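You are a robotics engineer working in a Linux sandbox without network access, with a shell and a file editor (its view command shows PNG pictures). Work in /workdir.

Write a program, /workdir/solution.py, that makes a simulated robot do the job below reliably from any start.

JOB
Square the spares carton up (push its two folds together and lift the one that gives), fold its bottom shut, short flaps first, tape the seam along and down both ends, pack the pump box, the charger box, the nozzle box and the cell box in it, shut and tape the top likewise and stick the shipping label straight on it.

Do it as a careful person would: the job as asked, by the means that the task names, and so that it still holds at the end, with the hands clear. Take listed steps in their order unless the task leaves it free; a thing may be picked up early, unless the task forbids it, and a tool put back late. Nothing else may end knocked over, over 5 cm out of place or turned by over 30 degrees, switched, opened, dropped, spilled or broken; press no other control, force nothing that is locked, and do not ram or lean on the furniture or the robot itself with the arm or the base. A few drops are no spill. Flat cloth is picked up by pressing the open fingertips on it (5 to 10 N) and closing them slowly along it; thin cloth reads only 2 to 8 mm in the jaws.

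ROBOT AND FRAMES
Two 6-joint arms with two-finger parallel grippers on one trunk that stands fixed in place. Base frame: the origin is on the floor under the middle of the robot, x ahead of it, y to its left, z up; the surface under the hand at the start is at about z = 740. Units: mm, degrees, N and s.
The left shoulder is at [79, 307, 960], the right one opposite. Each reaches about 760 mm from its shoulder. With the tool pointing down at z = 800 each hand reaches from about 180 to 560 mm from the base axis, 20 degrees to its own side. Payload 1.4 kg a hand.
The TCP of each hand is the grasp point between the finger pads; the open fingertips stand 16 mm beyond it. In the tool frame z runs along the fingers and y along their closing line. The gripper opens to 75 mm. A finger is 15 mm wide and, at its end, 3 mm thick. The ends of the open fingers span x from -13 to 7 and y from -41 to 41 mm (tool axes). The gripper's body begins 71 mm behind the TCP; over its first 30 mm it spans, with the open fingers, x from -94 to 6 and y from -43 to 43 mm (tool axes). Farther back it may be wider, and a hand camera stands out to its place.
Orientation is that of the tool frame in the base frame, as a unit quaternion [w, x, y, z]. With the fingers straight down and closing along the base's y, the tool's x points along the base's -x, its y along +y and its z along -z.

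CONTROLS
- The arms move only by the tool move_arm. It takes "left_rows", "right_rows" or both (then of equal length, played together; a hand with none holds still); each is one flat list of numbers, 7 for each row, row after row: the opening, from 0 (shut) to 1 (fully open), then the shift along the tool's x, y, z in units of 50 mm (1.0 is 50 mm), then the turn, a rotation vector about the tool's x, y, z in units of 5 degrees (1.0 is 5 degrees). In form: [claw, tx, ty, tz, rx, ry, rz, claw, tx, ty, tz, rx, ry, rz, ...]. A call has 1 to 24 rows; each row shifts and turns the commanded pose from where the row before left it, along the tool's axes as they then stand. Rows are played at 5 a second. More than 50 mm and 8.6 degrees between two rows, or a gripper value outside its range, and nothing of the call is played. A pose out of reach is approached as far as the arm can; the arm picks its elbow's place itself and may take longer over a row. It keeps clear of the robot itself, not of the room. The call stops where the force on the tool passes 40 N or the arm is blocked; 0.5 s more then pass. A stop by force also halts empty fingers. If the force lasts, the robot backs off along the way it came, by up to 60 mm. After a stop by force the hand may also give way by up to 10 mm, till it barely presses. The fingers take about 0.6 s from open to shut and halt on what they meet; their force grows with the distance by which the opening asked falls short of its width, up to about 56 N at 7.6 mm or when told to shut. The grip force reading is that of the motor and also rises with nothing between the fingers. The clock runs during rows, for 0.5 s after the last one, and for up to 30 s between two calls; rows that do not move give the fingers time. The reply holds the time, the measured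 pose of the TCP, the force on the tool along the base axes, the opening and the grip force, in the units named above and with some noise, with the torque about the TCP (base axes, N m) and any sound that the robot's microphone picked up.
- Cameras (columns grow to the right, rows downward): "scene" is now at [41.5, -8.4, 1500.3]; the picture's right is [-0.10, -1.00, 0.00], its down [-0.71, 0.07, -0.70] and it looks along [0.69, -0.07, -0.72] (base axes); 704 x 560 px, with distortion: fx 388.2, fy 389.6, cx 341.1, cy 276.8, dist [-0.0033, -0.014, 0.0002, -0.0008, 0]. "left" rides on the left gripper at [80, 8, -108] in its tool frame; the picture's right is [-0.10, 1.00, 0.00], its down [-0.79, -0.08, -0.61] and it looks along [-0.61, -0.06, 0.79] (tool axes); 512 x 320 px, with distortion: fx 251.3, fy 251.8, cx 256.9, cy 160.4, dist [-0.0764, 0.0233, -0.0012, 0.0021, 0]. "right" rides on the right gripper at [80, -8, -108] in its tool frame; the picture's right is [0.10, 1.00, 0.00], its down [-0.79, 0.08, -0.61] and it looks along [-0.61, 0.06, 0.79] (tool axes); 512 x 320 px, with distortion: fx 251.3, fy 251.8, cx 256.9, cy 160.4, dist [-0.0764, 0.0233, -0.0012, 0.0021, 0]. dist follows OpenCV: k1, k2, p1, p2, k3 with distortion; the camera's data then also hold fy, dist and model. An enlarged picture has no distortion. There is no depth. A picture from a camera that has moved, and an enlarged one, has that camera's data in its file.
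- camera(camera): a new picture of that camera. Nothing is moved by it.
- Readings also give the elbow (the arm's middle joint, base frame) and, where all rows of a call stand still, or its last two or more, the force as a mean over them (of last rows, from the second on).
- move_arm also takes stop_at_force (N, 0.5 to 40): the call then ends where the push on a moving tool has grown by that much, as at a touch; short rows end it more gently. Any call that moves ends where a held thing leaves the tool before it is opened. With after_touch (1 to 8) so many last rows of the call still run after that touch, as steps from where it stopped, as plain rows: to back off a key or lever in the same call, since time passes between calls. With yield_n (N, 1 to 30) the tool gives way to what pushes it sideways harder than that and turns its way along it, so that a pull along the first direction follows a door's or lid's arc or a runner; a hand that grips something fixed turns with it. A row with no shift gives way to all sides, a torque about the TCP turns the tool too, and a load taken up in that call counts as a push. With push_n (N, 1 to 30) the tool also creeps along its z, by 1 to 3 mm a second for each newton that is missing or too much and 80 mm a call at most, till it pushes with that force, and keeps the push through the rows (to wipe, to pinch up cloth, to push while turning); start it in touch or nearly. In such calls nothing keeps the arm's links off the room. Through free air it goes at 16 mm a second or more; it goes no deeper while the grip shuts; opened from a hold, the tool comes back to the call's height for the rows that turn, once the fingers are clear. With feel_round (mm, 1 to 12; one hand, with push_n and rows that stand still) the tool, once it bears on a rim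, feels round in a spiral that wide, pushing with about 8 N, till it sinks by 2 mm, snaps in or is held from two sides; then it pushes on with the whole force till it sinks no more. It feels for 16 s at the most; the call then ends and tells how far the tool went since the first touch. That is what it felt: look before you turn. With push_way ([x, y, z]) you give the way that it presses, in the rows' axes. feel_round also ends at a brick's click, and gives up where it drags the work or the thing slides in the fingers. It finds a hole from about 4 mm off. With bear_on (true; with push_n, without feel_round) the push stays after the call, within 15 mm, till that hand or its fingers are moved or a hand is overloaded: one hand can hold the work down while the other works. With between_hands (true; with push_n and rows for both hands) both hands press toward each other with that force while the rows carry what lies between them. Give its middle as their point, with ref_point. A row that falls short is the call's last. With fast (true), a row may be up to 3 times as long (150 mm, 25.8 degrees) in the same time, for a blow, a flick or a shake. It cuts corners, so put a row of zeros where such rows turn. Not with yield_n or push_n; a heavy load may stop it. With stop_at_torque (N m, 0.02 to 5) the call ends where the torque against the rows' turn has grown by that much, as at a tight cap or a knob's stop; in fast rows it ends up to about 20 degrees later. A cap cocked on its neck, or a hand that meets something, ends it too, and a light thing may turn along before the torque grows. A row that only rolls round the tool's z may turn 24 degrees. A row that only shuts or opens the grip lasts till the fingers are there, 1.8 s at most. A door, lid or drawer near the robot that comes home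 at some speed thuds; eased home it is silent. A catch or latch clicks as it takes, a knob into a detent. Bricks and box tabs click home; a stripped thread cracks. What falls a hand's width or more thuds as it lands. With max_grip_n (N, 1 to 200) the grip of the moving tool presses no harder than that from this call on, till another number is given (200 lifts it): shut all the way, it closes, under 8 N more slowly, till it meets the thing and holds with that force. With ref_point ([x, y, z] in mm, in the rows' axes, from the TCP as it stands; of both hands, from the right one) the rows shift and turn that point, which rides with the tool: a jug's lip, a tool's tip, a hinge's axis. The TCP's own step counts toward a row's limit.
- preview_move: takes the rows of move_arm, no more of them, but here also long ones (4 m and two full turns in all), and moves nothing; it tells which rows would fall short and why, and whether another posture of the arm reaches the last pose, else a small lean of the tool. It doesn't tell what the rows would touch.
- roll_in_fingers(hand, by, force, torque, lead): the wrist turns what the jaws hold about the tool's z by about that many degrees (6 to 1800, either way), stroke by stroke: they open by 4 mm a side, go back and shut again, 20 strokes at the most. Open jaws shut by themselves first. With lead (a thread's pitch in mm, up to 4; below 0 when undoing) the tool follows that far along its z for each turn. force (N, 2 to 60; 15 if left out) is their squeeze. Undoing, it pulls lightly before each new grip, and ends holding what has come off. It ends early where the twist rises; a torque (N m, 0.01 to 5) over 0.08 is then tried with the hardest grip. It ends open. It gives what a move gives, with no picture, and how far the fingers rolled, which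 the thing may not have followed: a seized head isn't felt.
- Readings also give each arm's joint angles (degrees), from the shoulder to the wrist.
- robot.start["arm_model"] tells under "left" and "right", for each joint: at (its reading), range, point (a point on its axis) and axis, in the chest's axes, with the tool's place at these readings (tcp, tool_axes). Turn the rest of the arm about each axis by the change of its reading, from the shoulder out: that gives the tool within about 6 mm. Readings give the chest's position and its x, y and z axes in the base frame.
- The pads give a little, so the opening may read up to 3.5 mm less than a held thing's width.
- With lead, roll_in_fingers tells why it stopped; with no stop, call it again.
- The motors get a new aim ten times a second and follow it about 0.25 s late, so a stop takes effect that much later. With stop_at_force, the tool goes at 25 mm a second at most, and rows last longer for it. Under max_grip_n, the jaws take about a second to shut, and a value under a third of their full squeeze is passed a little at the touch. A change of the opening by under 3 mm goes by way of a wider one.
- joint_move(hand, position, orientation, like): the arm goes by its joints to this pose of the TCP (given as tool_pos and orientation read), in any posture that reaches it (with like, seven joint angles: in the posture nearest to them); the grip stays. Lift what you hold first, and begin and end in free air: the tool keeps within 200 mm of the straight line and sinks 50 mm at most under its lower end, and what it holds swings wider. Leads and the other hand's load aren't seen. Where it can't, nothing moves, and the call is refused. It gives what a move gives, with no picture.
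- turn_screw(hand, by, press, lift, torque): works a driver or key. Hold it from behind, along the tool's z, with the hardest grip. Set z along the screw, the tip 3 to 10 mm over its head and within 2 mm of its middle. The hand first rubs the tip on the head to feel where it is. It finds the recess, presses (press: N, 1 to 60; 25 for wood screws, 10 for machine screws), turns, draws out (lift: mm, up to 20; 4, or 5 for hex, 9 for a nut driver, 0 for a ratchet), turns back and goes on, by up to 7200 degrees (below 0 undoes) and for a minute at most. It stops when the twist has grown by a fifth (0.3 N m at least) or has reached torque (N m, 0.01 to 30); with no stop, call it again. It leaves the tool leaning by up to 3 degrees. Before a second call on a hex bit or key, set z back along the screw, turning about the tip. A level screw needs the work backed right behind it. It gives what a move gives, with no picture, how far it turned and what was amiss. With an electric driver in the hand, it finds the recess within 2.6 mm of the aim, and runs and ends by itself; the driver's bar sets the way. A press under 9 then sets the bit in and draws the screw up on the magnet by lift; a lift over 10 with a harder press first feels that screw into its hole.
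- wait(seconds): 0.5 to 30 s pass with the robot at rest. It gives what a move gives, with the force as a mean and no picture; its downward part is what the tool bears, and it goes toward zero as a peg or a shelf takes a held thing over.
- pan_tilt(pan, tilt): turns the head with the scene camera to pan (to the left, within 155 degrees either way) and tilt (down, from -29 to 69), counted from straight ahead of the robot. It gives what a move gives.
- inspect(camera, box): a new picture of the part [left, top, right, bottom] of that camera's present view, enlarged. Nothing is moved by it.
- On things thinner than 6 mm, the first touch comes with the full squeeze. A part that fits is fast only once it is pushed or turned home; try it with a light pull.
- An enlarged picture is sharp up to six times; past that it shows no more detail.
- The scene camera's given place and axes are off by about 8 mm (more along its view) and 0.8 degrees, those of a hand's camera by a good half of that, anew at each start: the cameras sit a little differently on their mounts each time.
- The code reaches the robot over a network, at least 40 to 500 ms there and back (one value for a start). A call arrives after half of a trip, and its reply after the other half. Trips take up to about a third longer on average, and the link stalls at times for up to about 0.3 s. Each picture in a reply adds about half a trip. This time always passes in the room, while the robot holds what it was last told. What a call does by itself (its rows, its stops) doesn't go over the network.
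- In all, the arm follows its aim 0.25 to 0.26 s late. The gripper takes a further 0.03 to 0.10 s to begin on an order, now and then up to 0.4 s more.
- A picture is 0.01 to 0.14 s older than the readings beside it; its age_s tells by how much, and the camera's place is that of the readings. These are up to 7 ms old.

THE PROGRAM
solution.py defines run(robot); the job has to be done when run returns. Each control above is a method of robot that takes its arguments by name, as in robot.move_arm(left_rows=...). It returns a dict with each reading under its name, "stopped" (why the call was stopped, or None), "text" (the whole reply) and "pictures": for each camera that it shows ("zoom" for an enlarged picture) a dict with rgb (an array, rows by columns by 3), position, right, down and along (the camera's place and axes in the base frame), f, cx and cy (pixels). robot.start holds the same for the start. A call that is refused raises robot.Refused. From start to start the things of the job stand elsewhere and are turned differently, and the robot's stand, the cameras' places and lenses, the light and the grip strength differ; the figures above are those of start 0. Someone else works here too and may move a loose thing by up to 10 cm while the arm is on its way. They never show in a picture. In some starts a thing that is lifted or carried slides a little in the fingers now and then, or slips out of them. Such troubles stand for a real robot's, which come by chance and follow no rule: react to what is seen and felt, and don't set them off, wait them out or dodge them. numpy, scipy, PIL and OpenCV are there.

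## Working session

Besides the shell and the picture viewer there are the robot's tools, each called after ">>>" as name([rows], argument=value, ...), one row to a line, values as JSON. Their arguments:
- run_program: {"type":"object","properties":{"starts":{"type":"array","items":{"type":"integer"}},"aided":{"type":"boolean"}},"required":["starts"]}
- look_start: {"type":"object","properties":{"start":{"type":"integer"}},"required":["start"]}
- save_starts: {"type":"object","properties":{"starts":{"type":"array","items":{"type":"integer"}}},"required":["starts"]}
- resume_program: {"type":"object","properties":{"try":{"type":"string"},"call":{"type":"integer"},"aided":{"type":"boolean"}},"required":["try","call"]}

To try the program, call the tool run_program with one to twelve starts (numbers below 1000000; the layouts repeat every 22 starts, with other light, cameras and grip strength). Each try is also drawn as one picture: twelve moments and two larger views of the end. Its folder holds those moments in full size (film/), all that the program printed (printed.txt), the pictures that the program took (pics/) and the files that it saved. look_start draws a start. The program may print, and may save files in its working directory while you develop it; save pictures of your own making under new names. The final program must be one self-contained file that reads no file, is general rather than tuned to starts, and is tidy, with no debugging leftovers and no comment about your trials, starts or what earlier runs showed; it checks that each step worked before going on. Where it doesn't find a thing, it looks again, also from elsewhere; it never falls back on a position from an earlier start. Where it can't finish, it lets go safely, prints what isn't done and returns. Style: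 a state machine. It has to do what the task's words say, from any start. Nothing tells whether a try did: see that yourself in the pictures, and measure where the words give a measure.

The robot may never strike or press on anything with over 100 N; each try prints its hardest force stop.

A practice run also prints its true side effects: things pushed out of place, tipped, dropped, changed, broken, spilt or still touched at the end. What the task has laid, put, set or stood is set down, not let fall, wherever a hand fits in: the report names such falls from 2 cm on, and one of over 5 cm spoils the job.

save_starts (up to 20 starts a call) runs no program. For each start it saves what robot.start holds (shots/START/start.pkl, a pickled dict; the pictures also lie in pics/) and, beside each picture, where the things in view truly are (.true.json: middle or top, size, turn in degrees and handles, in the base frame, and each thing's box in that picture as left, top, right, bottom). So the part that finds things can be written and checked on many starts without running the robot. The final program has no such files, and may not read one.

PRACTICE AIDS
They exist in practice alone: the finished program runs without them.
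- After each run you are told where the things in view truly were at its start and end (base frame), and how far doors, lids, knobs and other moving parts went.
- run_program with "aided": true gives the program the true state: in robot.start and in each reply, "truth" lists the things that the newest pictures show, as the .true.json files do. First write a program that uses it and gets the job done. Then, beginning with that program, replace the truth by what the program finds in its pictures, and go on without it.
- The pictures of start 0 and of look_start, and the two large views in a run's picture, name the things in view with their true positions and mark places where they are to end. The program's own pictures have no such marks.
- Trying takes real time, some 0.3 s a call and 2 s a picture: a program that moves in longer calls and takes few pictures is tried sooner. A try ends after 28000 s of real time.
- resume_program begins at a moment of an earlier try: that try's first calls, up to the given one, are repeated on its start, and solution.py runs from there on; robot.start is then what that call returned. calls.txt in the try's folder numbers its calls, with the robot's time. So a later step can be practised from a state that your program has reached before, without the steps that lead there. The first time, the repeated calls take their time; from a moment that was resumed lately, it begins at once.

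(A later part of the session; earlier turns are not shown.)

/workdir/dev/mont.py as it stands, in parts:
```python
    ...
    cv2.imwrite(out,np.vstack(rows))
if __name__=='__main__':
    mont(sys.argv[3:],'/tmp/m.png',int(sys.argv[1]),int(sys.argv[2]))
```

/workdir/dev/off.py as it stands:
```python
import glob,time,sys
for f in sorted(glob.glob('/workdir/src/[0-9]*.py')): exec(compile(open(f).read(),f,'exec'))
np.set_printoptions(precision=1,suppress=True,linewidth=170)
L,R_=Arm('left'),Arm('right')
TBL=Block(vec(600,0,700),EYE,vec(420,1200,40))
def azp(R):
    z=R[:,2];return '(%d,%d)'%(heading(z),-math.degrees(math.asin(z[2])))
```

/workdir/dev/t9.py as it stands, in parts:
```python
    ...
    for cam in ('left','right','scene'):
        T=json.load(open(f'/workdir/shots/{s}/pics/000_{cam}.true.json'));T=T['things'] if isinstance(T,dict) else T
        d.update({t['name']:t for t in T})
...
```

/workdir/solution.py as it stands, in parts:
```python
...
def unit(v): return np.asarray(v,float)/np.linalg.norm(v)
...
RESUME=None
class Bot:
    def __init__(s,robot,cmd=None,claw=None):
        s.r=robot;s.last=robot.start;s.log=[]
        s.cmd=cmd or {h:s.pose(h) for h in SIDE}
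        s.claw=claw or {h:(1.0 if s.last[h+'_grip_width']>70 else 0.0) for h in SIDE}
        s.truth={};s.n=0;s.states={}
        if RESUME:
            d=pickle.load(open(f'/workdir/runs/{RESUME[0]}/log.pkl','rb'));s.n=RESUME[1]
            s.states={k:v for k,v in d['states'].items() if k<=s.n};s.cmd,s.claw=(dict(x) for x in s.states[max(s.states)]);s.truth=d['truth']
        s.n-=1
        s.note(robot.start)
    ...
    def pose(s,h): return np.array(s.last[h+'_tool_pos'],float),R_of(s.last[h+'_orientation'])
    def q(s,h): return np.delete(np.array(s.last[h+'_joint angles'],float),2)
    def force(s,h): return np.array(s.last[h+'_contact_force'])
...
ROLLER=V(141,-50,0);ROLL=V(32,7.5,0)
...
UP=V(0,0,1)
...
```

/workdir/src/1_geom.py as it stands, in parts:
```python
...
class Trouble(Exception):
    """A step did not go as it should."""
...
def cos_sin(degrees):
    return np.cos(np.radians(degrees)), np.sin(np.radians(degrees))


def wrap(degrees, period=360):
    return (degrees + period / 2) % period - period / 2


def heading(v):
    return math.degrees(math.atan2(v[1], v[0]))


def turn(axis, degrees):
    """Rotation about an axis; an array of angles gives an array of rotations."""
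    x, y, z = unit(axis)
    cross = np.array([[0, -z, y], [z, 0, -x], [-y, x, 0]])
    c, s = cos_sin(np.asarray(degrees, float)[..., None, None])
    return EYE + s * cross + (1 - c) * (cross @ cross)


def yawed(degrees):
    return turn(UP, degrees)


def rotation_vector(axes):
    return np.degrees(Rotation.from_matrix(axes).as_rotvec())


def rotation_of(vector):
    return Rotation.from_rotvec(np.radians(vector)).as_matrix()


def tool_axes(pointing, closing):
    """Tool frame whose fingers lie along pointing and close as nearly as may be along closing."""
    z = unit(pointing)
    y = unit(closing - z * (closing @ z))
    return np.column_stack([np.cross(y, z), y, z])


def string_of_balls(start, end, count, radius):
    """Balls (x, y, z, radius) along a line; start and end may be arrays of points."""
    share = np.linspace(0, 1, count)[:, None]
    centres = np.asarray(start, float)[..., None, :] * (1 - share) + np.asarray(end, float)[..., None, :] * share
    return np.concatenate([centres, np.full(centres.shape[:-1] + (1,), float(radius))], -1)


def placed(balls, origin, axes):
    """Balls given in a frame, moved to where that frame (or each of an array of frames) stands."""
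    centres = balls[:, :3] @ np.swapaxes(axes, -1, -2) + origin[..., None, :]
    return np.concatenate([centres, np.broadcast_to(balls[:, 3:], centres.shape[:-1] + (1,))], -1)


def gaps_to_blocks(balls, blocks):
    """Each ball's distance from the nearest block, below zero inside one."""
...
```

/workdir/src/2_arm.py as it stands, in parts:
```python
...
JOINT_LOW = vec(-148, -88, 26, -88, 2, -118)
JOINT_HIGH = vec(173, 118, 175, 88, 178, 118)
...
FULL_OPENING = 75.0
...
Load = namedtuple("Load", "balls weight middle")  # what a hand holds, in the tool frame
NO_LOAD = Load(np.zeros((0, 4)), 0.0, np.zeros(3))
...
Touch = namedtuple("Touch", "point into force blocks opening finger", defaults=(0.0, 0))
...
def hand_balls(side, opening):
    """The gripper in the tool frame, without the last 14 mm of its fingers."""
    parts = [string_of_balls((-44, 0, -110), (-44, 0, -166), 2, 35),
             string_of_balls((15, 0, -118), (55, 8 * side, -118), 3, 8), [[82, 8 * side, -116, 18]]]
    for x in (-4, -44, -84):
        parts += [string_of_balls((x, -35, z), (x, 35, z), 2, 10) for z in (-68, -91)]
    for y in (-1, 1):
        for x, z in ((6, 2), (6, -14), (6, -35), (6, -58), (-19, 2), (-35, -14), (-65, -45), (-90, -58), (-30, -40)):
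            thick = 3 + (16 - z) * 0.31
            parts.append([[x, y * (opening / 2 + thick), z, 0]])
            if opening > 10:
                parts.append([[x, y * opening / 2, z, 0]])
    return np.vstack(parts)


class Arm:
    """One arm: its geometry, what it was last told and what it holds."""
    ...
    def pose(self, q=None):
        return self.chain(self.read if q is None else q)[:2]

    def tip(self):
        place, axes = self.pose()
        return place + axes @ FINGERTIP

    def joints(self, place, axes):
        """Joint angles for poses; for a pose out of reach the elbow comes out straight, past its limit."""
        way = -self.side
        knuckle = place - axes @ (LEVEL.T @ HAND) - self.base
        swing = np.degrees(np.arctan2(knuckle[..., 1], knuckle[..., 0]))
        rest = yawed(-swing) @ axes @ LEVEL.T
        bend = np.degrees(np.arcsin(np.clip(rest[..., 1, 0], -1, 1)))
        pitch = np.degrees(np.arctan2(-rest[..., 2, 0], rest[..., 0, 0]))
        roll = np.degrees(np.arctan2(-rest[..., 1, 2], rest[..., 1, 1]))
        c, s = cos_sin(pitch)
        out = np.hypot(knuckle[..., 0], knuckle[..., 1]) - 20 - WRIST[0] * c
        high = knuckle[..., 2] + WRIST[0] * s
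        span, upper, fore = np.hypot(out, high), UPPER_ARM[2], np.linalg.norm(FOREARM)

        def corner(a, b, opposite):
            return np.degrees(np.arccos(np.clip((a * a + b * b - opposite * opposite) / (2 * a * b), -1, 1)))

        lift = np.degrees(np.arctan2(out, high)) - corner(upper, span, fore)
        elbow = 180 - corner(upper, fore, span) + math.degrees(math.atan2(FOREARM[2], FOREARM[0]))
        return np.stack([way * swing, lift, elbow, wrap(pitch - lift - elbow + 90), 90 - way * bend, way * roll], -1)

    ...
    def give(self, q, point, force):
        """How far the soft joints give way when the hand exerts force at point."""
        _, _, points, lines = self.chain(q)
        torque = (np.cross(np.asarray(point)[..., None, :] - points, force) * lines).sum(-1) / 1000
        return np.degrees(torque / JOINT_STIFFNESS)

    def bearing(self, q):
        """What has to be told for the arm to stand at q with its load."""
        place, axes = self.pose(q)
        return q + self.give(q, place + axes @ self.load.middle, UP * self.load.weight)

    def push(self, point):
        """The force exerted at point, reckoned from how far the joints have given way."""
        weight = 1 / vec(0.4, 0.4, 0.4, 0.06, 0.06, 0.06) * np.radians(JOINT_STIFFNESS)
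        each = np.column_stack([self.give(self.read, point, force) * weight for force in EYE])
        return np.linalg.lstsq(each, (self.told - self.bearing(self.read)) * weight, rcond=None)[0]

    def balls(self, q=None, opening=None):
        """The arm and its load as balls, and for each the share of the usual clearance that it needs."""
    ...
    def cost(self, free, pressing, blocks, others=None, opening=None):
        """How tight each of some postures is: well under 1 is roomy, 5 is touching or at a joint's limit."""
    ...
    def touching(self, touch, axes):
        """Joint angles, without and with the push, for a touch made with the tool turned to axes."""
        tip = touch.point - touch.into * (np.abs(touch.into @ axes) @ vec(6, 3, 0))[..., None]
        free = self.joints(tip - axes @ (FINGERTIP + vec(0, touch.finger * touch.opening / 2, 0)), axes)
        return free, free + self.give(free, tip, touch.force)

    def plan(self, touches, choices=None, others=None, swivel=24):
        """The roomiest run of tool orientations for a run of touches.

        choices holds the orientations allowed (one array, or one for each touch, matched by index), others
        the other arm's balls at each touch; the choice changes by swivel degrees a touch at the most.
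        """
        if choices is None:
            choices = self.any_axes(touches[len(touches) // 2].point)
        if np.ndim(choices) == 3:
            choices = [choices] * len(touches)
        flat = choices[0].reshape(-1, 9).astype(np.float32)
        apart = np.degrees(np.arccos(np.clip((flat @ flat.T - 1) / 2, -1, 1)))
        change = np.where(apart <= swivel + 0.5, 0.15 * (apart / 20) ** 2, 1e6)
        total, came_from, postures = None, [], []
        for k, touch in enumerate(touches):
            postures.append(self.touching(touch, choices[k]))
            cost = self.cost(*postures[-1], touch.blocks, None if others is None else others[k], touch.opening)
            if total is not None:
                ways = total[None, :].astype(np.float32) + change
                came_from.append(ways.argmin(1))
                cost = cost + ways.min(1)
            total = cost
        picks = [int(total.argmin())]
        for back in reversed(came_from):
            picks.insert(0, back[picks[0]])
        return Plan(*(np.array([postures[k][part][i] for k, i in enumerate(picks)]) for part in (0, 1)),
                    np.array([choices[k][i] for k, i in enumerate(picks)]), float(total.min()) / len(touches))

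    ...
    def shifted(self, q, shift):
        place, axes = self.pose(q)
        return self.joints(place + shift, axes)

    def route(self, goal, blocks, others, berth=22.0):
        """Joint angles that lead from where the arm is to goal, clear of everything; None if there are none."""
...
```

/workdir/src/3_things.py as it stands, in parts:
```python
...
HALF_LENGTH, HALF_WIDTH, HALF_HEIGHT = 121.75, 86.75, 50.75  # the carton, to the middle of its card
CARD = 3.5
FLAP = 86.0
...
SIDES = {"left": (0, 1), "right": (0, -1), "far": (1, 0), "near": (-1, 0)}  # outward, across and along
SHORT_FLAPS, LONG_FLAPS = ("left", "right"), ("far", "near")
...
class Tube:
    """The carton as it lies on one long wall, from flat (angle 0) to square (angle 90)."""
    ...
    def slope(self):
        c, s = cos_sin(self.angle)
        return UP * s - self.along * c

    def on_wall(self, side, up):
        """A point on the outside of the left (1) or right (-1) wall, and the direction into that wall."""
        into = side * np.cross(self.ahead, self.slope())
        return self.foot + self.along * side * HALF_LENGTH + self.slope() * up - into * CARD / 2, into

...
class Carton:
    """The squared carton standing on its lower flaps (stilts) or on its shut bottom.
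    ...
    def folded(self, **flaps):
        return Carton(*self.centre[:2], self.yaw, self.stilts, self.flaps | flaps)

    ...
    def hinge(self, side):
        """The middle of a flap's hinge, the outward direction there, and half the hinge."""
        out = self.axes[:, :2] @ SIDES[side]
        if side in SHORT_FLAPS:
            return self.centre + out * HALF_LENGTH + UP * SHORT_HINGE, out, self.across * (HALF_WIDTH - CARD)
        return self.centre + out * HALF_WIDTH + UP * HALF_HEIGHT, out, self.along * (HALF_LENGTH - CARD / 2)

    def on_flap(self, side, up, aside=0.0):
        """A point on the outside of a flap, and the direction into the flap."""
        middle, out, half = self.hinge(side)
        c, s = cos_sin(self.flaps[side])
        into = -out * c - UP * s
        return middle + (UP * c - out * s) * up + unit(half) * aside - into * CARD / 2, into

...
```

```bash
cd /workdir/src && python3 - <<'E'
s=open('2_arm.py').read()
old=s[s.index("    for y in (-1, 1):\n        for x, z in ((6, 2)"):s.index("    return np.vstack(parts)")]
new='''    outline = np.vstack([np.linspace((6, 2), (6, -58), 7), np.linspace((-19, 2), (-90, -58), 9),
                         np.linspace((-12, -12), (-40, -54), 4)])
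    x, z = outline.T
    for y in (-1, 1):
        parts.append(np.column_stack([x, y * (opening / 2 + 3 + (16 - z) * 0.31), z, 0 * z]))
        if opening > 10:
            parts.append(np.column_stack([x, y * opening / 2 + 0 * z, z, 0 * z])[:16:2])
'''
s=s.replace(old,new)
s=s.replace("""touch.opening)
            if total is not None:""","""touch.opening)
            cost[choices[k][..., 2] @ touch.into < 0.2 * touch.into @ touch.into] = 1e6
            if total is not None:""")
open('2_arm.py','w').write(s)
s=open('3_things.py').read()
s+='''ROLLER, ROLL, GUN_MIDDLE = vec(141, -50, 0), vec(50, 8, 0), vec(25, 0, -3)  # in the gun's own frame
ROLLER_RADIUS = 12.5
GUN_WEIGHT = 4.8
GUN_BALLS = np.vstack([string_of_balls(ROLLER - UP * 14, ROLLER + UP * 14, 3, 13), [[112, -32, 0, 22]],
                       [[*(ROLL + yawed(a) @ AHEAD * 27), 29] for a in range(0, 360, 45)],
                       string_of_balls((-15, -17, 0), (-140, -17, 0), 6, 16)])


class Gun:
    """The tape gun as it lies on the table; its own x runs from the handle to the roller."""

    def __init__(self, x, y, yaw):
        self.origin, self.yaw, self.axes = vec(x, y, TABLE_Z + 29), yaw, yawed(yaw)

    def blocks(self):
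        parts = ((ROLL, (54, 54, 29)), ((120, -38, 0), (34, 25, 29)), ((-78, -17, 0), (76, 13, 17)))
        return [Block(self.origin + self.axes @ middle, self.axes, vec(*half)) for middle, half in parts]


class Grip:
    """Where the tool sits on the gun's handle: with its camera to the rear, or to the roll as for taping."""

    def __init__(self, for_taping, lean):
        c, s = cos_sin(lean)
        self.place = vec(-55, -17, -6)
        self.axes = tool_axes(AHEAD * s - UP * c, -LEFT if for_taping else LEFT)
        self.load = Load(placed(GUN_BALLS, -self.place @ self.axes, self.axes.T), GUN_WEIGHT,
                         (GUN_MIDDLE - self.place) @ self.axes)

    def tool_pose(self, origin, axes):
        return origin + axes @ self.place, axes @ self.axes

    def gun_pose(self, place, axes):
        axes = axes @ self.axes.T
        return place - axes @ self.place, axes


def taping_axes(along, tilt):
    """The gun's axes as it rolls along a direction, roller down, its handle tilted forward by tilt."""
    c, s = cos_sin(tilt)
    x, y = -UP * c - along * s, UP * s - along * c
    return np.column_stack([x, y, np.cross(x, y)])


BOX_SIZES = {"pump": vec(105, 36, 34), "charger": vec(85, 46, 34), "nozzle": vec(70, 44, 28), "cell": vec(60, 36, 22)}
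LABEL_SIZE = vec(114, 76)
LABEL_Z = 815.0


def box_block(name, x, y, yaw, floor=TABLE_Z):
    return Block(vec(x, y, floor + BOX_SIZES[name][2] / 2), yawed(yaw), BOX_SIZES[name] / 2)


def leaflet_blocks(x, y, yaw):
    """The leaflet's easel, from the middle of its foot."""
    leaning = yawed(yaw) @ turn(LEFT, 20)
    return [Block(vec(x, y, TABLE_Z) + leaning @ vec(40, 0, 141), leaning, vec(40, 210, 141))]


def feeder_block(label):
    return Block(label.centre + label.axes @ vec(26, 0, -38), label.axes, vec(59, 60, 37))


'''
open('3_things.py','w').write(s)
E
cat > 4_body.py <<'E'
# ---------------------------------------------------------------------------------------------- moving

class Slipped(Trouble):
    """What a hand held has left it."""


class Body:
    """Sends joint paths to the robot and keeps its readings."""

    def __init__(self, robot):
        self.robot = robot
        self.left, self.right = self.arms = Arm("left"), Arm("right")
        self.sounds = ""
        self.take(robot.start)
        for arm in self.arms:
            arm.told = arm.read

    def other(self, arm):
        return self.right if arm is self.left else self.left

    def take(self, reply):
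        for arm in self.arms:
            if arm.name + "_joint angles" in reply:
                arm.read = np.delete(np.array(reply[arm.name + "_joint angles"], float), 2)
                arm.width = reply[arm.name + "_grip_width"]
        self.sounds += str(reply.get("heard") or "")
        return reply

    def wait(self, seconds):
        self.take(self.robot.wait(seconds=seconds))

    def reset(self, arm):
        """Tells the arm to stand where it is, so that the commanded pose is known again."""
        q = np.clip(arm.read, JOINT_LOW + 1, JOINT_HIGH - 1)
        place, axes = arm.pose(q)
        x, y, z, w = Rotation.from_matrix(axes).as_quat().tolist()
        try:
            self.take(self.robot.joint_move(hand=arm.name, position=place.tolist(), orientation=[w, x, y, z],
                                            like=np.insert(q, 2, 0).tolist()))
        except self.robot.Refused:
            return
        arm.told = q

    @staticmethod
    def rows(arm, joints, opening):
        """move_arm's rows that take the arm's commanded pose through these joint angles."""
        places, axes = arm.pose(np.vstack([arm.told, joints]))
        shifts = np.einsum("ni,nij->nj", np.diff(places, axis=0), axes[:-1]) / 50
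        swings = rotation_vector(np.swapaxes(axes[:-1], 1, 2) @ axes[1:]) / 5
        return np.column_stack([np.full(len(shifts), opening / FULL_OPENING), shifts, swings])

    @staticmethod
    def spread(starts, paths, pace):
        """Cuts paths of equally many legs into rows of about pace mm."""
        rows = {arm: [] for arm in paths}
        for k in range(len(next(iter(paths.values())))):
            legs = {arm: (path[k - 1] if k else starts[arm], path[k]) for arm, path in paths.items()}
            count = 1
            for arm, (a, b) in legs.items():
                places, axes = arm.pose(np.linspace(a, b, 9))
                shift = np.linalg.norm(np.diff(places, axis=0), axis=1).max()
                swing = np.linalg.norm(rotation_vector(np.swapaxes(axes[:-1], 1, 2) @ axes[1:]), axis=1).max()
                count = max(count, math.ceil(8 * max(shift / pace, swing / min(8.0, pace / 3))))
            for arm, (a, b) in legs.items():
                rows[arm].extend(np.linspace(a, b, count + 1)[1:])
        return {arm: np.array(joints) for arm, joints in rows.items()}

    def move(self, paths, pace=15.0, settle=2, **options):
        """Plays joint paths, one for each arm named, together; then stands still for settle rows."""
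        paths = {arm: np.clip(np.reshape(path, (-1, 6)), JOINT_LOW + 0.3, JOINT_HIGH - 0.3)
                 for arm, path in paths.items()}
        left_over = self.spread({arm: arm.told for arm in paths}, paths, pace)
        left_over = {arm: np.vstack([joints] + [joints[-1]] * settle) for arm, joints in left_over.items()}
        while len(next(iter(left_over.values()))):
            rows = {arm.name + "_rows": self.rows(arm, joints[:24], arm.opening).ravel().tolist()
                    for arm, joints in left_over.items()}
            reply = self.take(self.robot.move_arm(**rows, **options))
            for arm, joints in left_over.items():
                arm.told = arm.read if reply["stopped"] else joints[:24][-1]
            if reply["stopped"]:
                if "left the tool" not in reply["stopped"]:
                    raise Trouble(reply["stopped"])
                if any(arm.load is not NO_LOAD and f"({arm.name}" in reply["stopped"] for arm in paths):
                    raise Slipped(reply["stopped"])
                row = int(reply["stopped"].split("row")[1].split()[0].strip(":,"))
                rest = {arm: joints[min(row, len(joints) - 1):] for arm, joints in left_over.items()}
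                left_over = self.spread({arm: arm.told for arm in paths}, rest, max(pace, 30))
            elif "out of reach" in reply["text"]:
                for arm in paths:
                    self.reset(arm)
                raise Trouble("a pose was out of reach")
            else:
                left_over = {arm: joints[24:] for arm, joints in left_over.items()}

    def grip(self, arm, opening, force=200):
        """Opens or shuts one hand where it stands."""
        arm.opening = opening
        self.move({arm: arm.told}, settle=6 if force < 200 else 4, max_grip_n=force)

    def trim(self, arm, q, rounds=2):
        """Goes to q in free air and takes out the sag of the joints."""
        self.move({arm: arm.bearing(q)})
        for _ in range(rounds):
            miss = arm.pose(q)[0] - arm.pose()[0]
            if np.linalg.norm(miss) < 1.5:
                break
            self.move({arm: arm.shifted(arm.told, miss.clip(-12, 12))})


E
cat > 6_job.py <<'E'
# ---------------------------------------------------------------------------------------------- the job

PARKED = vec(-75, -25, 140, 0, 90, 0)  # both arms stand aside like this, out of the head camera's way
TABLE = Block(vec(600, 0, TABLE_Z - 40), EYE, vec(430, 1200, 40))
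NO_FORCE = np.zeros(3)
ROOMY = 6.0  # a plan that costs more than this is not tried
WORK_YAW = 45.0


class Job:
    """The state machine: each state does one step and names the next."""

    def __init__(self, robot):
        self.body = Body(robot)
        self.left, self.right = self.body.arms
        self.eyes = Eyes(self.body)
        self.carton = self.gun = self.gun_home = self.label = self.leaflet = self.spot = self.grip = None
        self.boxes = {}
        self.bottom_taped = False

    # ---- the room, and getting about in it

    def room(self, but=None):
        """Everything that stands about, apart from the carton and from the thing named."""
        blocks = [TABLE] + leaflet_blocks(*self.leaflet) + [feeder_block(self.label)]
        blocks += [block for name, block in self.boxes.items() if name != but]
        if self.gun and but != "gun":
            blocks += self.gun.blocks()
        return blocks

    def travel(self, arm, goal, but=None, pace=40.0):
        """Takes one arm to goal through free air."""
        other = self.body.other(arm)
        blocks = self.room(but) + self.carton.blocks()
        way = arm.route(goal, blocks, other.balls()[0])
        if way is None:
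            raise Trouble(f"no way for the {arm.name} arm")
        self.body.move({arm: arm.bearing(way)}, pace=pace if arm.load is NO_LOAD else 25.0)

    def park(self, *arms):
        for arm in arms or self.body.arms:
            if np.abs(arm.told - PARKED).max() > 8:
                self.travel(arm, PARKED)

    def backed_off(self, arm, q, away, blocks, opening=None):
        """The roomiest posture a little way back from a touch."""
        back = -arm.pose(q)[1][:, 2]
        shifts = [unit(way) * far for way in (away, away + back, away + UP, away + back + UP, 3 * away + back)
                  for far in (18, 30, 45)]
        choices = np.array([arm.shifted(q, shift) for shift in shifts])
        return choices[np.argmin(arm.cost(choices, choices, blocks, opening=opening)
                                 + np.exp(-np.array(shifts) @ away / 6) * 3)]

    def pair(self, what, left, right, left_choices=None, right_choices=None, swivel=(24, 24)):
        """Plans both hands' touches so that they keep clear of each other; whichever first is better."""
        jobs = {self.left: (left, left_choices, swivel[0]), self.right: (right, right_choices, swivel[1])}
        best = None
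        for first, second in (self.body.arms, self.body.arms[::-1]):
            touches, choices, turn_limit = jobs[first]
            plans = {first: first.plan(touches, choices, swivel=turn_limit)}
            others = [first.balls(q, touch.opening)[0] for q, touch in zip(plans[first].free, touches)]
            touches, choices, turn_limit = jobs[second]
            plans[second] = second.plan(touches, choices, others, turn_limit)
            if best is None or total_cost(plans) < total_cost(best):
                best = plans
            if total_cost(best) < 1:
                break
        self.note(what, best)
        return best

    def note(self, what, plans):
        pass

    def engage(self, plans, touches):
        """Brings the hands to just short of their first touch, then on to it."""
        if total_cost(plans) > ROOMY:
            raise Trouble("no room for the hands")
        for arm, plan in plans.items():
            touch = touches[arm][0]
            arm.opening = arm.width = touch.opening
            away = -touch.into if touch.into.any() else UP
            self.travel(arm, self.backed_off(arm, plan.free[0], away, touch.blocks, touch.opening))
        self.body.move({arm: plan.free[0] for arm, plan in plans.items()}, pace=8.0)

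    def let_go(self, away):
        """Takes the push off and backs each hand off, in the direction given for it."""
        self.body.move({arm: arm.read for arm in away}, pace=10.0, settle=1)
        blocks = self.room() + self.carton.blocks()
        self.body.move({arm: self.backed_off(arm, arm.told, way, blocks) for arm, way in away.items()}, pace=10.0)

    # ---- the states

    def survey(self):
        self.body.move({arm: arm.told for arm in self.body.arms}, settle=0)
        for arm in self.body.arms:
            self.body.reset(arm)
        self.eyes.calibrate()
        self.leaflet, self.label, self.gun, self.boxes, self.carton = self.eyes.survey()
        self.gun_home = self.gun
        self.spot = self.work_spot()
        return self.pop_open

    def work_spot(self):
        """Where the carton is to stand: short of the leaflet, between the boxes and the gun."""
        x = np.clip(420, self.leaflet[0] - 235, self.leaflet[0] - 195)
        for y in range(-150, -330, -10):
            ring = Carton(x, y, WORK_YAW, True).blocks()
            corners = np.vstack([box_corners(block) for block in self.boxes.values()])
            if gaps_to_blocks(np.column_stack([corners, 0 * corners[:, 0]]), ring).min() > 25 \
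                    and y + 100 < corners[:, 1].min():
                break
        return vec(x, y)

    def pop_open(self):
        """Pushes the two folds together and lifts the right one until the creases give."""
        tube = self.carton = self.eyes.tube(self.carton)
        if tube.angle > 22:
            return self.square
        inward = {self.left: -tube.along, self.right: tube.along}
        fold = tube.foot + tube.along * (HALF_LENGTH - 1) - UP
        angles = (0, 5, 10, 16, 22, 28, 34, 40, 46)
        arc = [tube.bent(angle).on_wall(-1, 168)[0] + UP * 3 for angle in angles]
        room = self.room()

        def touches(k, squeeze):
            line = unit(fold - arc[k])
            return {self.left: Touch(fold, -tube.along, -tube.along * squeeze * (line @ tube.along) - UP * 3,
                                     room[1:]),
                    self.right: Touch(arc[k], tube.along, line * squeeze, room[1:])}

        plans = {}
        for arm, way in inward.items():
            choices = np.array([tool_axes(turn(tube.along, -forward) @ (way * math.tan(math.radians(lean)) - UP),
                                          tube.along * sign)
                                for lean in (28, 33, 38) for forward in range(0, 46, 5) for sign in (1, -1)])
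            plans[arm] = arm.plan([touches(0, 28)[arm], touches(8, 5)[arm]], choices, swivel=0)
        self.note("pop", plans)
        for arm, plan in plans.items():
            arm.opening = 0.0
            self.travel(arm, arm.shifted(plan.free[0], UP * 45 - inward[arm] * 14))
        self.body.move({arm: arm.shifted(plan.free[0], -inward[arm] * 12 - UP * 2) for arm, plan in plans.items()},
                       pace=8.0)

        def press(k, squeeze):
            self.body.move({arm: arm.touching(touch, plans[arm].axes[0])[1]
                            for arm, touch in touches(k, squeeze).items()}, pace=12.0)

        squeeze = 27.0
        press(0, 8.0)
        for k in range(len(angles)):
            press(k, squeeze)
            felt = self.right.push(self.right.tip()) @ unit(fold - arc[k])
            self.trace("pop", angles[k], squeeze, felt)
            squeeze = max(0.0, min(squeeze, felt) - 2) if k > 1 else squeeze
        for k in (8, 6, 5):
            press(k, 0.0)
        self.carton = tube.bent(35)
        self.body.move({arm: arm.shifted(arm.told, UP * 20 - inward[arm] * 35) for arm in plans}, pace=10.0)
        self.park()
        return self.pop_open

    def square(self):
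        """Bends the walls far past square and holds them there, so that they spring back to square."""
        tube = self.carton = self.eyes.tube(self.carton)
        if abs(tube.angle - 90) < 4.5:
            return self.stand
        angles = np.linspace(tube.angle, 135, 2 + int((135 - tube.angle) / 14))
        room, touches = self.room(), {self.left: [], self.right: []}
        for angle in angles:
            share = (angle - angles[0]) / (135 - angles[0])
            bent = Tube(*(tube.foot - tube.along * 50 * share)[:2], tube.yaw * (1 - share / 2), angle)
            (low, into_left), (high, into_right) = bent.on_wall(1, 92), bent.on_wall(-1, 158)
            force = unit(low - high) * 5.0 * share
            touches[self.left].append(Touch(low, into_left, -force, room + bent.blocks()))
            touches[self.right].append(Touch(high, into_right, force, room + bent.blocks()))
        for arm in touches:
            touches[arm].append(touches[arm][-1]._replace(force=touches[arm][-1].force * 2.2))
        plans = self.pair("square", touches[self.left], touches[self.right])
        self.engage(plans, touches)
        for k in range(len(angles) + 1):
            self.body.move({arm: plan.pressing[k] for arm, plan in plans.items()}, pace=8.0)
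            self.trace("square", k)
        self.body.wait(6)
        back = int(np.searchsorted(angles, 84)) - 1
        self.body.move({arm: plan.free[max(back + 1, 0):][::-1] for arm, plan in plans.items()}, pace=8.0)
        self.carton = Tube(*bent.foot[:2], bent.yaw, 90)
        self.let_go({self.left: tube.along, self.right: -tube.along})
        self.park()
        return self.square

    def carry(self, start, end, roll, reach_down):
        """Holds the carton by its end walls and moves it from start to end, rolling it about its length.

        start and end are (middle, yaw); reach_down tells how far below its middle it reaches at a roll.
        """
        count = 2 + int(max(abs(roll[1] - roll[0]) / 15, abs(end[1] - start[1]) / 12))
        poses = [(start[0], start[1], roll[0])]
        for share in np.linspace(0, 1, count):
            angle = roll[0] + (roll[1] - roll[0]) * share
            middle = start[0] + (end[0] - start[0]) * share
            middle[2] = TABLE_Z + reach_down(angle) + 20
            poses.append((middle, start[1] + (end[1] - start[1]) * share, angle))
        poses.append((end[0] - UP * 3, end[1], roll[1]))
        spin, tilt = np.array(list(itertools.product(range(0, 360, 15), range(-48, 49, 8)))).T
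        room, touches, choices = self.room(), {self.left: [], self.right: []}, []
        for middle, yaw, angle in poses:
            axes = yawed(yaw) @ turn(LEFT, angle)
            along = axes[:, 1]
            hull = Block(middle, axes, vec(HALF_WIDTH, HALF_LENGTH, HALF_HEIGHT + FLAP) + CARD / 2)
            for arm, opening in ((self.left, 62.0), (self.right, 0.0)):
                into = -along * arm.side
                touches[arm].append(Touch(middle - into * hull.half[1], into, into * 9 + UP * 0.6, room + [hull],
                                          opening))
            choices.append(axes @ turn(LEFT, spin) @ turn(UP, tilt) @ tool_axes(-LEFT, UP))
        return self.pair("carry", touches[self.left], touches[self.right], choices, swivel=(8, 24)), touches

    def carry_out(self, plans, touches, result):
        self.engage(plans, touches)
        for k in range(len(touches[self.left])):
            self.body.move({arm: plan.pressing[k] for arm, plan in plans.items()}, pace=10.0)
            self.trace("carry", k)
            if not 215 < np.linalg.norm(self.left.tip() - self.right.tip()) < 285:
                raise Trouble("the carton is not between the hands")
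        self.carton = result
        self.body.move({arm: plan.free[-1] for arm, plan in plans.items()}, pace=8.0)
        self.let_go({arm: result.along * arm.side for arm in plans})
        self.park()

    def stand(self):
        """Stands the squared carton on its top flaps."""
        tube = self.carton
        result = Carton(*self.spot, WORK_YAW, True)

        def reach_down(angle):
            c, s = np.abs(cos_sin(angle))
            return (HALF_HEIGHT + FLAP) * c + (HALF_WIDTH + CARD / 2) * s

        self.carry_out(*self.carry((tube.middle(), tube.yaw), (result.centre, result.yaw), (-90, 0), reach_down),
                       result)
        return self.fold_short

    def fold_pair(self, sides, up, moment, angles):
        """Folds two facing flaps inward together, so that their pushes cancel."""
        carton, room = self.carton, self.room()
        sides = dict(zip(self.body.arms, sides))
        best = None
        for aside in (0, 30, -30):
            touches = {arm: [] for arm in sides}
            for share in np.linspace(0, 1, 7):
                bent = carton.folded(**{side: carton.flaps[side] + (angles - carton.flaps[side]) * share
                                        for side in sides.values()})
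                for arm, side in sides.items():
                    point, into = bent.on_flap(side, up, aside)
                    force = into * moment / up * 1000 * min(1, 0.15 + share * 3)
                    touches[arm].append(Touch(point, into, force, room + bent.blocks()))
            plans = self.pair("fold", touches[self.left], touches[self.right])
            if best is None or total_cost(plans) < total_cost(best[0]):
                best = plans, touches
            if total_cost(plans) < 1:
                break
        plans, touches = best
        self.engage(plans, touches)
        for k in range(7):
            self.body.move({arm: plan.pressing[k] for arm, plan in plans.items()}, pace=8.0)
            self.trace("fold", k)
        self.body.wait(5)
        self.body.move({arm: plan.free[:2:-1] for arm, plan in plans.items()}, pace=10.0)
        self.carton = carton.folded(**dict.fromkeys(sides.values(), angles * 0.6))
        self.let_go({arm: -touches[arm][3].into for arm in plans})
        self.park()

    def fold_short(self):
        carton = self.carton = self.eyes.carton(self.carton)
        if min(carton.flaps[side] for side in SHORT_FLAPS) < 45:
            self.fold_pair(SHORT_FLAPS, 60, 0.22, 110)
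            return self.fold_short
        return self.crease_short

    def crease_short(self):
        """Pinches a short flap against its wall, far past shut, so that it springs back to shut."""
        carton = self.carton = self.eyes.carton(self.carton)
        springy = [(arm, side) for arm, side in zip(self.body.arms, SHORT_FLAPS) if carton.flaps[side] < 87]
        if not springy:
            return self.fold_long
        arm, side = springy[0]
        middle, out, half = carton.hinge(side)
        choices = []
        for lean, forward, sign in itertools.product((15, 20, 25, 30), range(-60, 61, 10), (1, -1)):
            c, s = cos_sin(lean)
            closing = -out * c + UP * s
            choices.append(tool_axes(turn(closing, forward) @ (-out * s - UP * c), closing * sign))
        first = min(carton.flaps[side], 85)
        stages = [(first, 58, 75), ((first + 107) / 2, 58, 70), (107, 55, 62), (125, 51, 50), (137, 47, 40),
                  (152, 42, 24)]
        best = None
        for aside, sign in itertools.product((0, 25, 45), (1, -1)):
            touches = []
            for angle, up, opening in stages:
                bent = carton.folded(**{side: angle})
                blocks = self.room() + [block for block, name in zip(bent.blocks(), list(SIDES) * 2) if name != side]
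                touches.append(Touch(bent.on_flap(side, up, aside)[0], -UP, -UP * 3, blocks, opening, sign))
            plan = arm.plan(touches, np.array(choices[sign < 0::2]), swivel=0)
            if best is None or plan.cost + aside / 200 < best[0]:
                best = plan.cost + aside / 200, plan, touches
        _, plan, touches = best
        self.note("crease", {arm: plan})
        self.engage({arm: plan}, {arm: touches})
        for q, touch in zip(plan.pressing, touches):
            arm.opening = touch.opening
            self.body.move({arm: q}, pace=6.0)
            self.trace("crease", touch.opening)
        self.body.wait(6)
        for k in (3, 1):
            arm.opening = touches[k].opening
            self.body.move({arm: plan.free[k]}, pace=8.0)
        self.carton = carton.folded(**{side: 90})
        self.body.move({arm: arm.shifted(arm.told, -plan.axes[0][:, 2] * 50)})
        self.park(arm)
        return self.crease_short

    def fold_long(self):
        carton = self.carton = self.eyes.carton(self.carton)
        if min(carton.flaps[side] for side in LONG_FLAPS) < 38:
            self.fold_pair(LONG_FLAPS, 62, 0.45, 84)
            return self.fold_long
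        return None

    def trace(self, *words):
        pass


def total_cost(plans):
    return sum(plan.cost for plan in plans.values())


def box_corners(block):
    return block.centre + np.array(list(itertools.product((-1, 1), repeat=3))) * block.half @ block.axes.T


E
cat > /workdir/dev/hooks.py <<'E'
# ================= DEV HOOKS
import pickle, time
np.set_printoptions(precision=1,suppress=True,linewidth=190)
class Proxy:
    def __init__(s,r): s.r=r;s.start=r.start;s.Refused=r.Refused;s.truth={};s.t=r.start.get('t',0);s.n=0;s.last=r.start;s.eat(r.start)
    def eat(s,x):
        s.t=x.get('t',s.t);s.last=x
        if 'truth' in x:
            T=x['truth'];T=T['things'] if isinstance(T,dict) else T
            s.fresh=set()
            for t in T: s.truth[t['name']]=dict(t,at=s.t)
        if x.get('stopped'): print('  !! stop',x['stopped'][:110])
        for l in x.get('text','').split('\n'):
            if 'out of reach' in l: print('  !!',l[:200])
        return x
    def __getattr__(s,k):
        f=getattr(s.r,k)
        def g(**kw): s.n+=1;return s.eat(f(**kw))
        return g
def dump(o,seen):
    if isinstance(o,(Proxy,)): return ('@proxy',)
    if o is NO_LOAD: return ('@noload',)
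    if isinstance(o,Arm) and id(o) in seen: return ('@arm',o.name)
    if isinstance(o,Body) and id(o) in seen: return ('@body',)
    if isinstance(o,tuple) and hasattr(o,'_fields'): return ('@nt',type(o).__name__,[dump(v,seen) for v in o])
    if isinstance(o,dict): return ('@dict',[(dump(k,seen),dump(v,seen)) for k,v in o.items()])
    if isinstance(o,(list,tuple)): return ('@'+type(o).__name__,[dump(v,seen) for v in o])
    if type(o).__module__==Job.__module__ and hasattr(o,'__dict__'):
        seen.add(id(o));return ('@obj',type(o).__name__,{k:dump(v,seen) for k,v in o.__dict__.items()})
    return o
def undump(o,job,proxy):
    if not(isinstance(o,tuple) and o and isinstance(o[0],str) and o[0][0]=='@'): return o
    u=lambda v:undump(v,job,proxy);k=o[0]
    if k=='@proxy': return proxy
    if k=='@noload': return NO_LOAD
    if k=='@arm': return getattr(job.body,o[1])
    if k=='@body': return job.body
    if k=='@nt': return globals()[o[1]](*map(u,o[2]))
    if k=='@dict': return {u(a):u(b) for a,b in o[1]}
    if k=='@list': return [u(v) for v in o[1]]
    if k=='@tuple': return tuple(u(v) for v in o[1])
    C=globals()[o[1]]
    x={'Job':job,'DevJob':job,'Body':job.body,'Eyes':job.eyes,'TruthEyes':job.eyes}.get(o[1]) or (getattr(job.body,o[2]['name']) if o[1]=='Arm' else C.__new__(C))
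    for a,b in o[2].items(): setattr(x,a,u(b))
    return x
def tval(P,n):
    t=P.truth.get(n);return t
def true_carton(P,guess):
    t={k[14:]:v for k,v in P.truth.items() if k.startswith('spares carton') and 'centre' in v}
    new=max(v['at'] for v in t.values());t={k:v for k,v in t.items() if v['at']==new};c=lambda n:vec(*t[n]['centre'])
    if isinstance(guess,Tube):
        ang=[v['now'] if 'back' not in k else 180-v['now'] for k,v in t.items() if k.endswith('wall')][0]
        if '' in t: return Tube(*c('')[:2],t['']['yaw']+90,ang)
        for n,s in(('left top flap','left bottom flap'),('back top flap','back bottom flap'),('right top flap','right bottom flap')):
            if n in t and s in t: yaw=heading(c(n)-c(s));break
        k=Tube(0,0,yaw,ang);off=k.slope()*2*HALF_WIDTH
        return Tube(*(c('back wall')-off)[:2],yaw,ang)
    up='top' if not guess.stilts else 'bottom';E=[];fl={}
    W={k[:-5]:c(k) for k in t if k.endswith('wall')}
    if '' in t: W['front']=c('')
    for k,v in t.items():
        if k.endswith('flap'):
            p=vec(*v['pivot']);W.setdefault(k.split()[0],p)
    loc={'left':vec(0,HALF_LENGTH),'right':vec(0,-HALF_LENGTH),'front':vec(-HALF_WIDTH,0),'back':vec(HALF_WIDTH,0)}
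    best=None
    for m in(1,-1):
        A=np.array([loc[k]*vec(m,1) for k in W]);B=np.array([W[k][:2] for k in W]);a,b=A-A.mean(0),B-B.mean(0)
        yaw=math.degrees(math.atan2((a[:,0]*b[:,1]-a[:,1]*b[:,0]).sum(),(a*b).sum()));R=yawed(yaw)[:2,:2];C=B.mean(0)-R@A.mean(0)
        e=np.abs(A@R.T+C-B).max()+abs(wrap(yaw-guess.yaw))/90
        if best is None or e<best[0]: best=(e,C,yaw,m)
    e,C,yaw,m=best;names={'left':'left','right':'right','front':'near' if m>0 else 'far','back':'far' if m>0 else 'near'}
    fl=dict(guess.flaps)
    for k,n in names.items():
        if f'{k} {up} flap' in t: fl[n]=t[f'{k} {up} flap']['now']
    return Carton(*C,yaw,guess.stilts,fl)
def cstr(c):
    if isinstance(c,Tube): return 'tube %s yaw %.1f ang %.1f'%(c.foot[:2],c.yaw,c.angle)
    return 'carton %s yaw %.1f '%(c.centre[:2],c.yaw)+' '.join('%s %.0f'%(k[0],v) for k,v in c.flaps.items())
def brief(P):
    t={k[14:]:v for k,v in P.truth.items() if k.startswith('spares carton') and 'centre' in v}
    if not t: return ''
    new=max(v['at'] for v in t.values());t={k:v for k,v in t.items() if v['at']==new}
    s=' '.join('%s=%g'%(''.join(w[0] for w in k.split()),v['now']) for k,v in sorted(t.items()) if 'now' in v and abs(v['now'])>2.5 and k not in('back wall','right wall'))
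    f=t.get('');return (('%s y%g t%g '%(f['centre'],f['yaw'],f['tilt'])) if f else '')+s+(' (old)' if new<P.t-0.01 else '')
class TruthEyes(Eyes):
    def snap(s,P=None,kind='',guess=None,truth=None):
        r=s.body.robot
        if P is None: return s.body.take(r.camera(camera='scene'))
    def calibrate(s):
        b=s.body;b.take(b.robot.pan_tilt(pan=-12.0,tilt=50.0))
        for a in b.arms: a.opening=0.0
        b.move({a:PARKED for a in b.arms},pace=40.)
    def survey(s):
        s.snap();T=s.body.robot.truth;p=T['carton leaflet'];yaw=p['yaw']+90;f=vec(*p['centre'])-yawed(yaw)@vec(96,0,0)
        return (f[0],f[1],yaw),s.label(),s.gun(),{n:s.box(n) for n in BOX_SIZES},true_carton(s.body.robot,Tube(0,0,0,0))
    def label(s):
        t=s.body.robot.truth['shipping label'];return Block(vec(*t['centre']),yawed(t['yaw']+90),vec(57,38,0))
    def gun(s,guess=None):
        if guess: s.snap()
        t=s.body.robot.truth['red tape gun'];return Gun(*t['centre'][:2],t['yaw'])
    def box(s,n):
        t=s.body.robot.truth[n+' box'];return box_block(n,*t['centre'][:2],t['yaw'])
    def carton(s,guess):
        s.snap();c=true_carton(s.body.robot,guess);print('  see',cstr(c),'|',brief(s.body.robot));return c
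    tube=carton
class DevJob(Job):
    def note(s,what,plans):
        print('  plan',what,' '.join('%s %.2f (%d,%d)-(%d,%d)'%(a.name[0],p.cost,*[v for R in(p.axes[0],p.axes[-1]) for v in(heading(R[:,2]),-math.degrees(math.asin(R[2,2])))]) for a,p in plans.items()))
    def trace(s,*w):
        if VERBOSE is True or w[0] in VERBOSE: print('   ',*['%.1f'%x if isinstance(x,float) else x for x in w],*['%s%s'%(a.name[0],a.push(a.tip())) for a in s.body.arms if np.abs(a.told-PARKED).max()>8],brief(s.body.robot))
def run(robot):
    P=Proxy(robot);job=DevJob(P)
    if TRUTH: job.eyes=TruthEyes(job.body)
    state=job.survey;saves=[]
    if RESUME:
        saves=[x for x in pickle.load(open(f'/workdir/runs/{RESUME}/states.pkl','rb')) if x[0]<=P.t+0.05]
        t,name,d,truth=saves.pop();undump(d,job,P);P.truth=truth|P.truth;state=getattr(job,STATE or name);job.body.take(robot.start);print('resume',t,P.t,name)
    n=0;count={}
    try:
        while state and state.__name__!=UNTIL:
            saves.append((P.t,state.__name__,dump(job,set()),dict(P.truth)));pickle.dump(saves,open('states.pkl','wb'))
            count[state.__name__]=count.get(state.__name__,0)+1
            if count[state.__name__]>MAXREP: print('too many');break
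            print('==',state.__name__,'t',P.t)
            state=state()
    except Trouble as e:
        print('TROUBLE',e)
    saves.append((P.t,state.__name__ if state else 'end',dump(job,set()),dict(P.truth)));pickle.dump(saves,open('states.pkl','wb'))
E
cat > /workdir/dev/build.py <<'E'
#!/usr/bin/env python3
"""build.py [final] [KEY=value ...]; at=RUN:state[:k] prints the call to resume from"""
import sys,glob,pickle,py_compile,os
src=''.join(open(f).read() for f in sorted(glob.glob('/workdir/src/[0-9]*.py')))
if 'final' in sys.argv:
    open('/workdir/solution.py','w').write(src.rstrip()+'\n')
else:
    o=dict(TRUTH='True',RESUME='None',STATE='None',UNTIL='None',VERBOSE='()',MAXREP='6');extra=''
    for a in sys.argv[1:]:
        k,v=a.split('=',1)
        if k=='at':
            run,st,*n=v.split(':');run=os.path.basename(glob.glob('/workdir/runs/'+run+'*')[0])
            t=[x[0] for x in pickle.load(open(f'/workdir/runs/{run}/states.pkl','rb')) if x[1]==st][int(n[0]) if n else 0]
            c=[l.split() for l in open(f'/workdir/runs/{run}/calls.txt')];c=[x for x in c if x and x[0].isdigit() and float(x[1])<=t+0.051]
            print('resume',run,'call',c[-1][0],c[-1][1],t);o['RESUME']=repr(run)
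        elif k=='x': extra+=open('/workdir/dev/'+v).read()
        elif k in('STATE','UNTIL'): o[k]=repr(v)
        elif k=='VERBOSE': o[k]='True' if v=='1' else repr(tuple(v.split(',')))
        else: o[k]=v
    open('/workdir/solution.py','w').write(src+''.join(f'{k}={v}\n' for k,v in o.items())+open('/workdir/dev/hooks.py').read()+extra)
py_compile.compile('/workdir/solution.py',doraise=True)
E
chmod +x /workdir/dev/build.py; cat > 5_eyes.py <<'E'
class Eyes:
    def __init__(self, body):
        self.body = body


E
cd /workdir; dev/build.py VERBOSE=1
```

```text
(no output)
```

```bash
cd /workdir/dev; cat > mock.py <<'E'
"""kinematic mock: python3 mock.py layouts... ; uses ../solution.py (dev build)"""
import sys,json,pickle,os,time,io,contextlib
os.chdir('/tmp');exec(compile(open('/workdir/solution.py').read(),'solution.py','exec'))
def layout(s):
    d={}
    for cam in ('left','right','scene'):
        T=json.load(open(f'/workdir/shots/{s}/pics/000_{cam}.true.json'));T=T['things'] if isinstance(T,dict) else T
        d.update({t['name']:t for t in T})
    f=f'/workdir/runs/039_start{s+22}/log.pkl'
    if os.path.exists(f): d.update(pickle.load(open(f,'rb'))['truth'])
    tb=true_carton(type('P',(),dict(truth={k:dict(v,at=0) for k,v in d.items()}))(),Tube(0,0,0,0))
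    sh=d['folded teal t-shirt']['centre'];sx=round((sh[0]-7)/50)*50+7;sy=round((sh[1]+4)/50)*50-4
    d.setdefault('carton leaflet',dict(name='carton leaflet',centre=[sx+382,sy-631,873],yaw=-90))
    d.setdefault('red tape gun',dict(name='red tape gun',centre=[tb.foot[0]+69+(60 if s==8 else 0),tb.foot[1]-406,769],yaw=10))
    return d,tb
class Mock:
    class Refused(Exception): pass
    def __init__(s,lay):
        s.A={n:Arm(n) for n in('left','right')};st=pickle.load(open(f'/workdir/shots/{lay}/start.pkl','rb'))
        s.q={n:np.delete(np.array(st[n+'_joint angles']),2) for n in s.A};s.w={n:75. for n in s.A};s.t=0;s.truth,s.tube=layout(lay);s.start=s.reply();s.start['truth']=list(s.truth.values())
    def reply(s):
        r=dict(t=round(s.t,1),stopped=None,text='')
        for n in s.A: r[n+'_joint angles']=np.insert(s.q[n],2,0).tolist();r[n+'_grip_width']=s.w[n]
        return r
    def move_arm(s,**k):
        for n,A in s.A.items():
            if n+'_rows' in k:
                p,R=A.pose(s.q[n]);rows=np.reshape(k[n+'_rows'],(-1,7));assert len(rows)<=24
                for r in rows:
                    assert np.linalg.norm(r[1:4])<=1 and np.linalg.norm(r[4:])*5<=8.6 and 0<=r[0]<=1,r
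                    p=p+R@r[1:4]*50;R=R@rotation_of(r[4:]*5)
                s.q[n]=A.joints(p,R);s.w[n]=r[0]*75
        s.t+=len(rows)*.2+.7;return s.reply()
    def wait(s,seconds): s.t+=seconds;return s.reply()
    def __getattr__(s,k): return lambda **kw:s.reply()
class MockEyes(TruthEyes):
    def survey(s): r=TruthEyes.survey(s);return r[:4]+(s.body.robot.r.tube,)
    def carton(s,g): return g
    tube=carton
    def gun(s,g=None): return g or TruthEyes.gun(s)
if os.path.exists('/workdir/dev/mock_extra.py'): exec(open('/workdir/dev/mock_extra.py').read())
TruthEyes_=TruthEyes
def go(lay):
    P=Proxy(Mock(lay));job=DevJob(P);job.eyes=MockEyes(job.body);state=job.survey;out=[];t0=time.time();job.trace=lambda *a:None;job.mock=True
    job.note=(lambda w,p:out.append('%s:%s'%(w,'/'.join('%.1f'%min(x.cost,99) for x in p.values())))) if len(LAYS)>1 else job.note
    try:
        for _ in range(80):
            if not state or state.__name__==UNTIL: break
            state=state()
    except Trouble as e: out.append('TROUBLE %s %s'%(state.__name__,e))
    print(lay,job.spot,'%ds %dcalls %.0fcpu'%(P.t,P.n,time.time()-t0),' '.join(out),flush=True)
LAYS=[int(a) for a in sys.argv[1:]] or list(range(22))
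if __name__=='__main__':
    if len(LAYS)==1: go(LAYS[0])
    else:
        import multiprocessing as mp
        with mp.Pool(2) as p: p.map(go,LAYS,1)
E
cd /workdir; python3 - <<'E'
s=open('src/6_job.py').read()
s=s.replace("            if not 215 <","            if not getattr(self,'mock',0) and not 215 <")
open('src/6_job.py','w').write(s)
E
dev/build.py; export OMP_NUM_THREADS=1 OPENBLAS_NUM_THREADS=1; python3 dev/mock.py 18
```

```text
  plan pop l 0.20 (-64,58)-(-64,58) r 0.24 (39,42)-(39,42)
  plan square l 0.28 (-70,24)-(-79,14) r 0.08 (63,14)-(65,21)
  plan carry l 0.10 (-77,20)-(-73,15) r 0.13 (79,29)-(79,29)
  plan fold l 0.04 (-42,19)-(-37,48) r 0.32 (76,38)-(104,79)
  plan crease l 0.08 (-64,58)-(-64,58)
  plan crease r 0.20 (85,48)-(85,48)
  plan fold l 0.05 (-93,39)-(-69,58) r 0.02 (35,39)-(37,48)
18 [ 398. -150.] 333s 128calls 7cpu 
```

>>> run_program(starts=[18], aided=true)

```text
start 18: the program crashed; ended at 8 s after 6 calls; force stops 0; side effects: none; picture: runs/040_start18/film.png
truly, at the start (base frame, mm): spares carton middle [425.0, -50.0, 742.0], turned -90.0 degrees; pump box middle [311.0, 191.0, 757.0], turned 59.0 degrees; spares carton inside top [380.0, -50.0, 828.0], turned -90.0 degrees; charger box middle [534.0, 256.0, 757.0], turned 55.0 degrees; nozzle box middle [419.0, 256.0, 754.0], turned 120.0 degrees; cell box middle [472.0, 149.0, 751.0], turned -112.0 degrees; shipping label middle [665.0, 160.0, 815.0], turned -90.0 degrees; spares carton front bottom flap middle [331.0, -50.0, 742.0], turned to 0.0 degrees (shut 90.0, open 0.0); spares carton left bottom flap middle [335.0, -15.0, 749.0], turned to 0.0 degrees (shut 90.0, open 0.0); spares carton back bottom flap middle [331.0, -220.0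, 752.0], turned to 0.0 degrees (shut 90.0, open 0.0); spares carton left wall middle [425.0, -15.0, 749.0], turned to 2.0 degrees (shut 90.0, open 0.0); spares carton back wall middle [425.0, -220.0, 752.0], turned to 178.0 degrees (shut 90.0, open 0.0); spares carton front top flap middle [519.0, -50.0, 742.0], turned to 0.0 degrees (shut 90.0, open 0.0); spares carton left top flap middle [515.0, -15.0, 749.0], turned to 0.0 degrees (shut 90.0, open 0.0); spares carton back top flap middle [519.0, -220.0, 752.0], turned to 0.0 degrees (shut 90.0, open 0.0); folded teal t-shirt middle [307.0, 496.0, 769.0], turned -89.0 degrees
truly, at the end (base frame, mm): spares carton middle [425.0, -50.0, 742.0], turned -90.0 degrees; pump box middle [311.0, 191.0, 757.0], turned 59.0 degrees; spares carton inside top [380.0, -50.0, 828.0], turned -90.0 degrees; charger box middle [534.0, 256.0, 757.0], turned 55.0 degrees; nozzle box middle [419.0, 256.0, 754.0], turned 120.0 degrees; cell box middle [472.0, 149.0, 751.0], turned -112.0 degrees; shipping label middle [665.0, 160.0, 815.0], turned -90.0 degrees; folded teal t-shirt middle [307.0, 496.0, 769.0], turned -89.0 degrees; folded teal t-shirt middle [315.0, 487.0, 749.0], turned -91.0 degrees
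truly, parts that move: spares carton front bottom flap turns from 90 (shut) to 0 (open) degrees: 0 at the start, 0 to 0 on the way, 0 at the end; spares carton left bottom flap turns from 90 (shut) to 0 (open) degrees: 0 at the start, 0 to 0 on the way, 0 at the end; spares carton back bottom flap turns from 90 (shut) to 0 (open) degrees: 0 at the start, 0 to 0 on the way, 0 at the end; spares carton left wall turns from 90 (shut) to 0 (open) degrees: 2 at the start, 2 to 2 on the way, 2 at the end; spares carton back wall turns from 90 (shut) to 0 (open) degrees: 178 at the start, 178 to 178 on the way, 178 at the end; spares carton front top flap turns from 90 (shut) to 0 (open) degrees: 0 at the start, 0 to 0 on the way, 0 at the end; spares carton left top flap turns from 90 (shut) to 0 (open) degrees: 0 at the start, 0 to 0 on the way, 0 at the end; spares carton back top flap turns from 90 (shut) to 0 (open) degrees: 0 at the start, 0 to 0 on the way, 0 at the end
== survey t 0.0
Traceback (most recent call last):
  File "solution.py", line 1104, in run
    state=state()
  File "solution.py", line 732, in survey
    self.leaflet, self.label, self.gun, self.boxes, self.carton = self.eyes.survey()
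                                                                  ~~~~~~~~~~~~~~~~^^
  File "solution.py", line 1073, in survey
    s.snap();T=s.body.robot.truth;p=T['carton leaflet'];yaw=p['yaw']+90;f=vec(*p['centre'])-yawed(yaw)@vec(96,0,0)
                                    ~^^^^^^^^^^^^^^^^^^
KeyError: 'carton leaflet'
```

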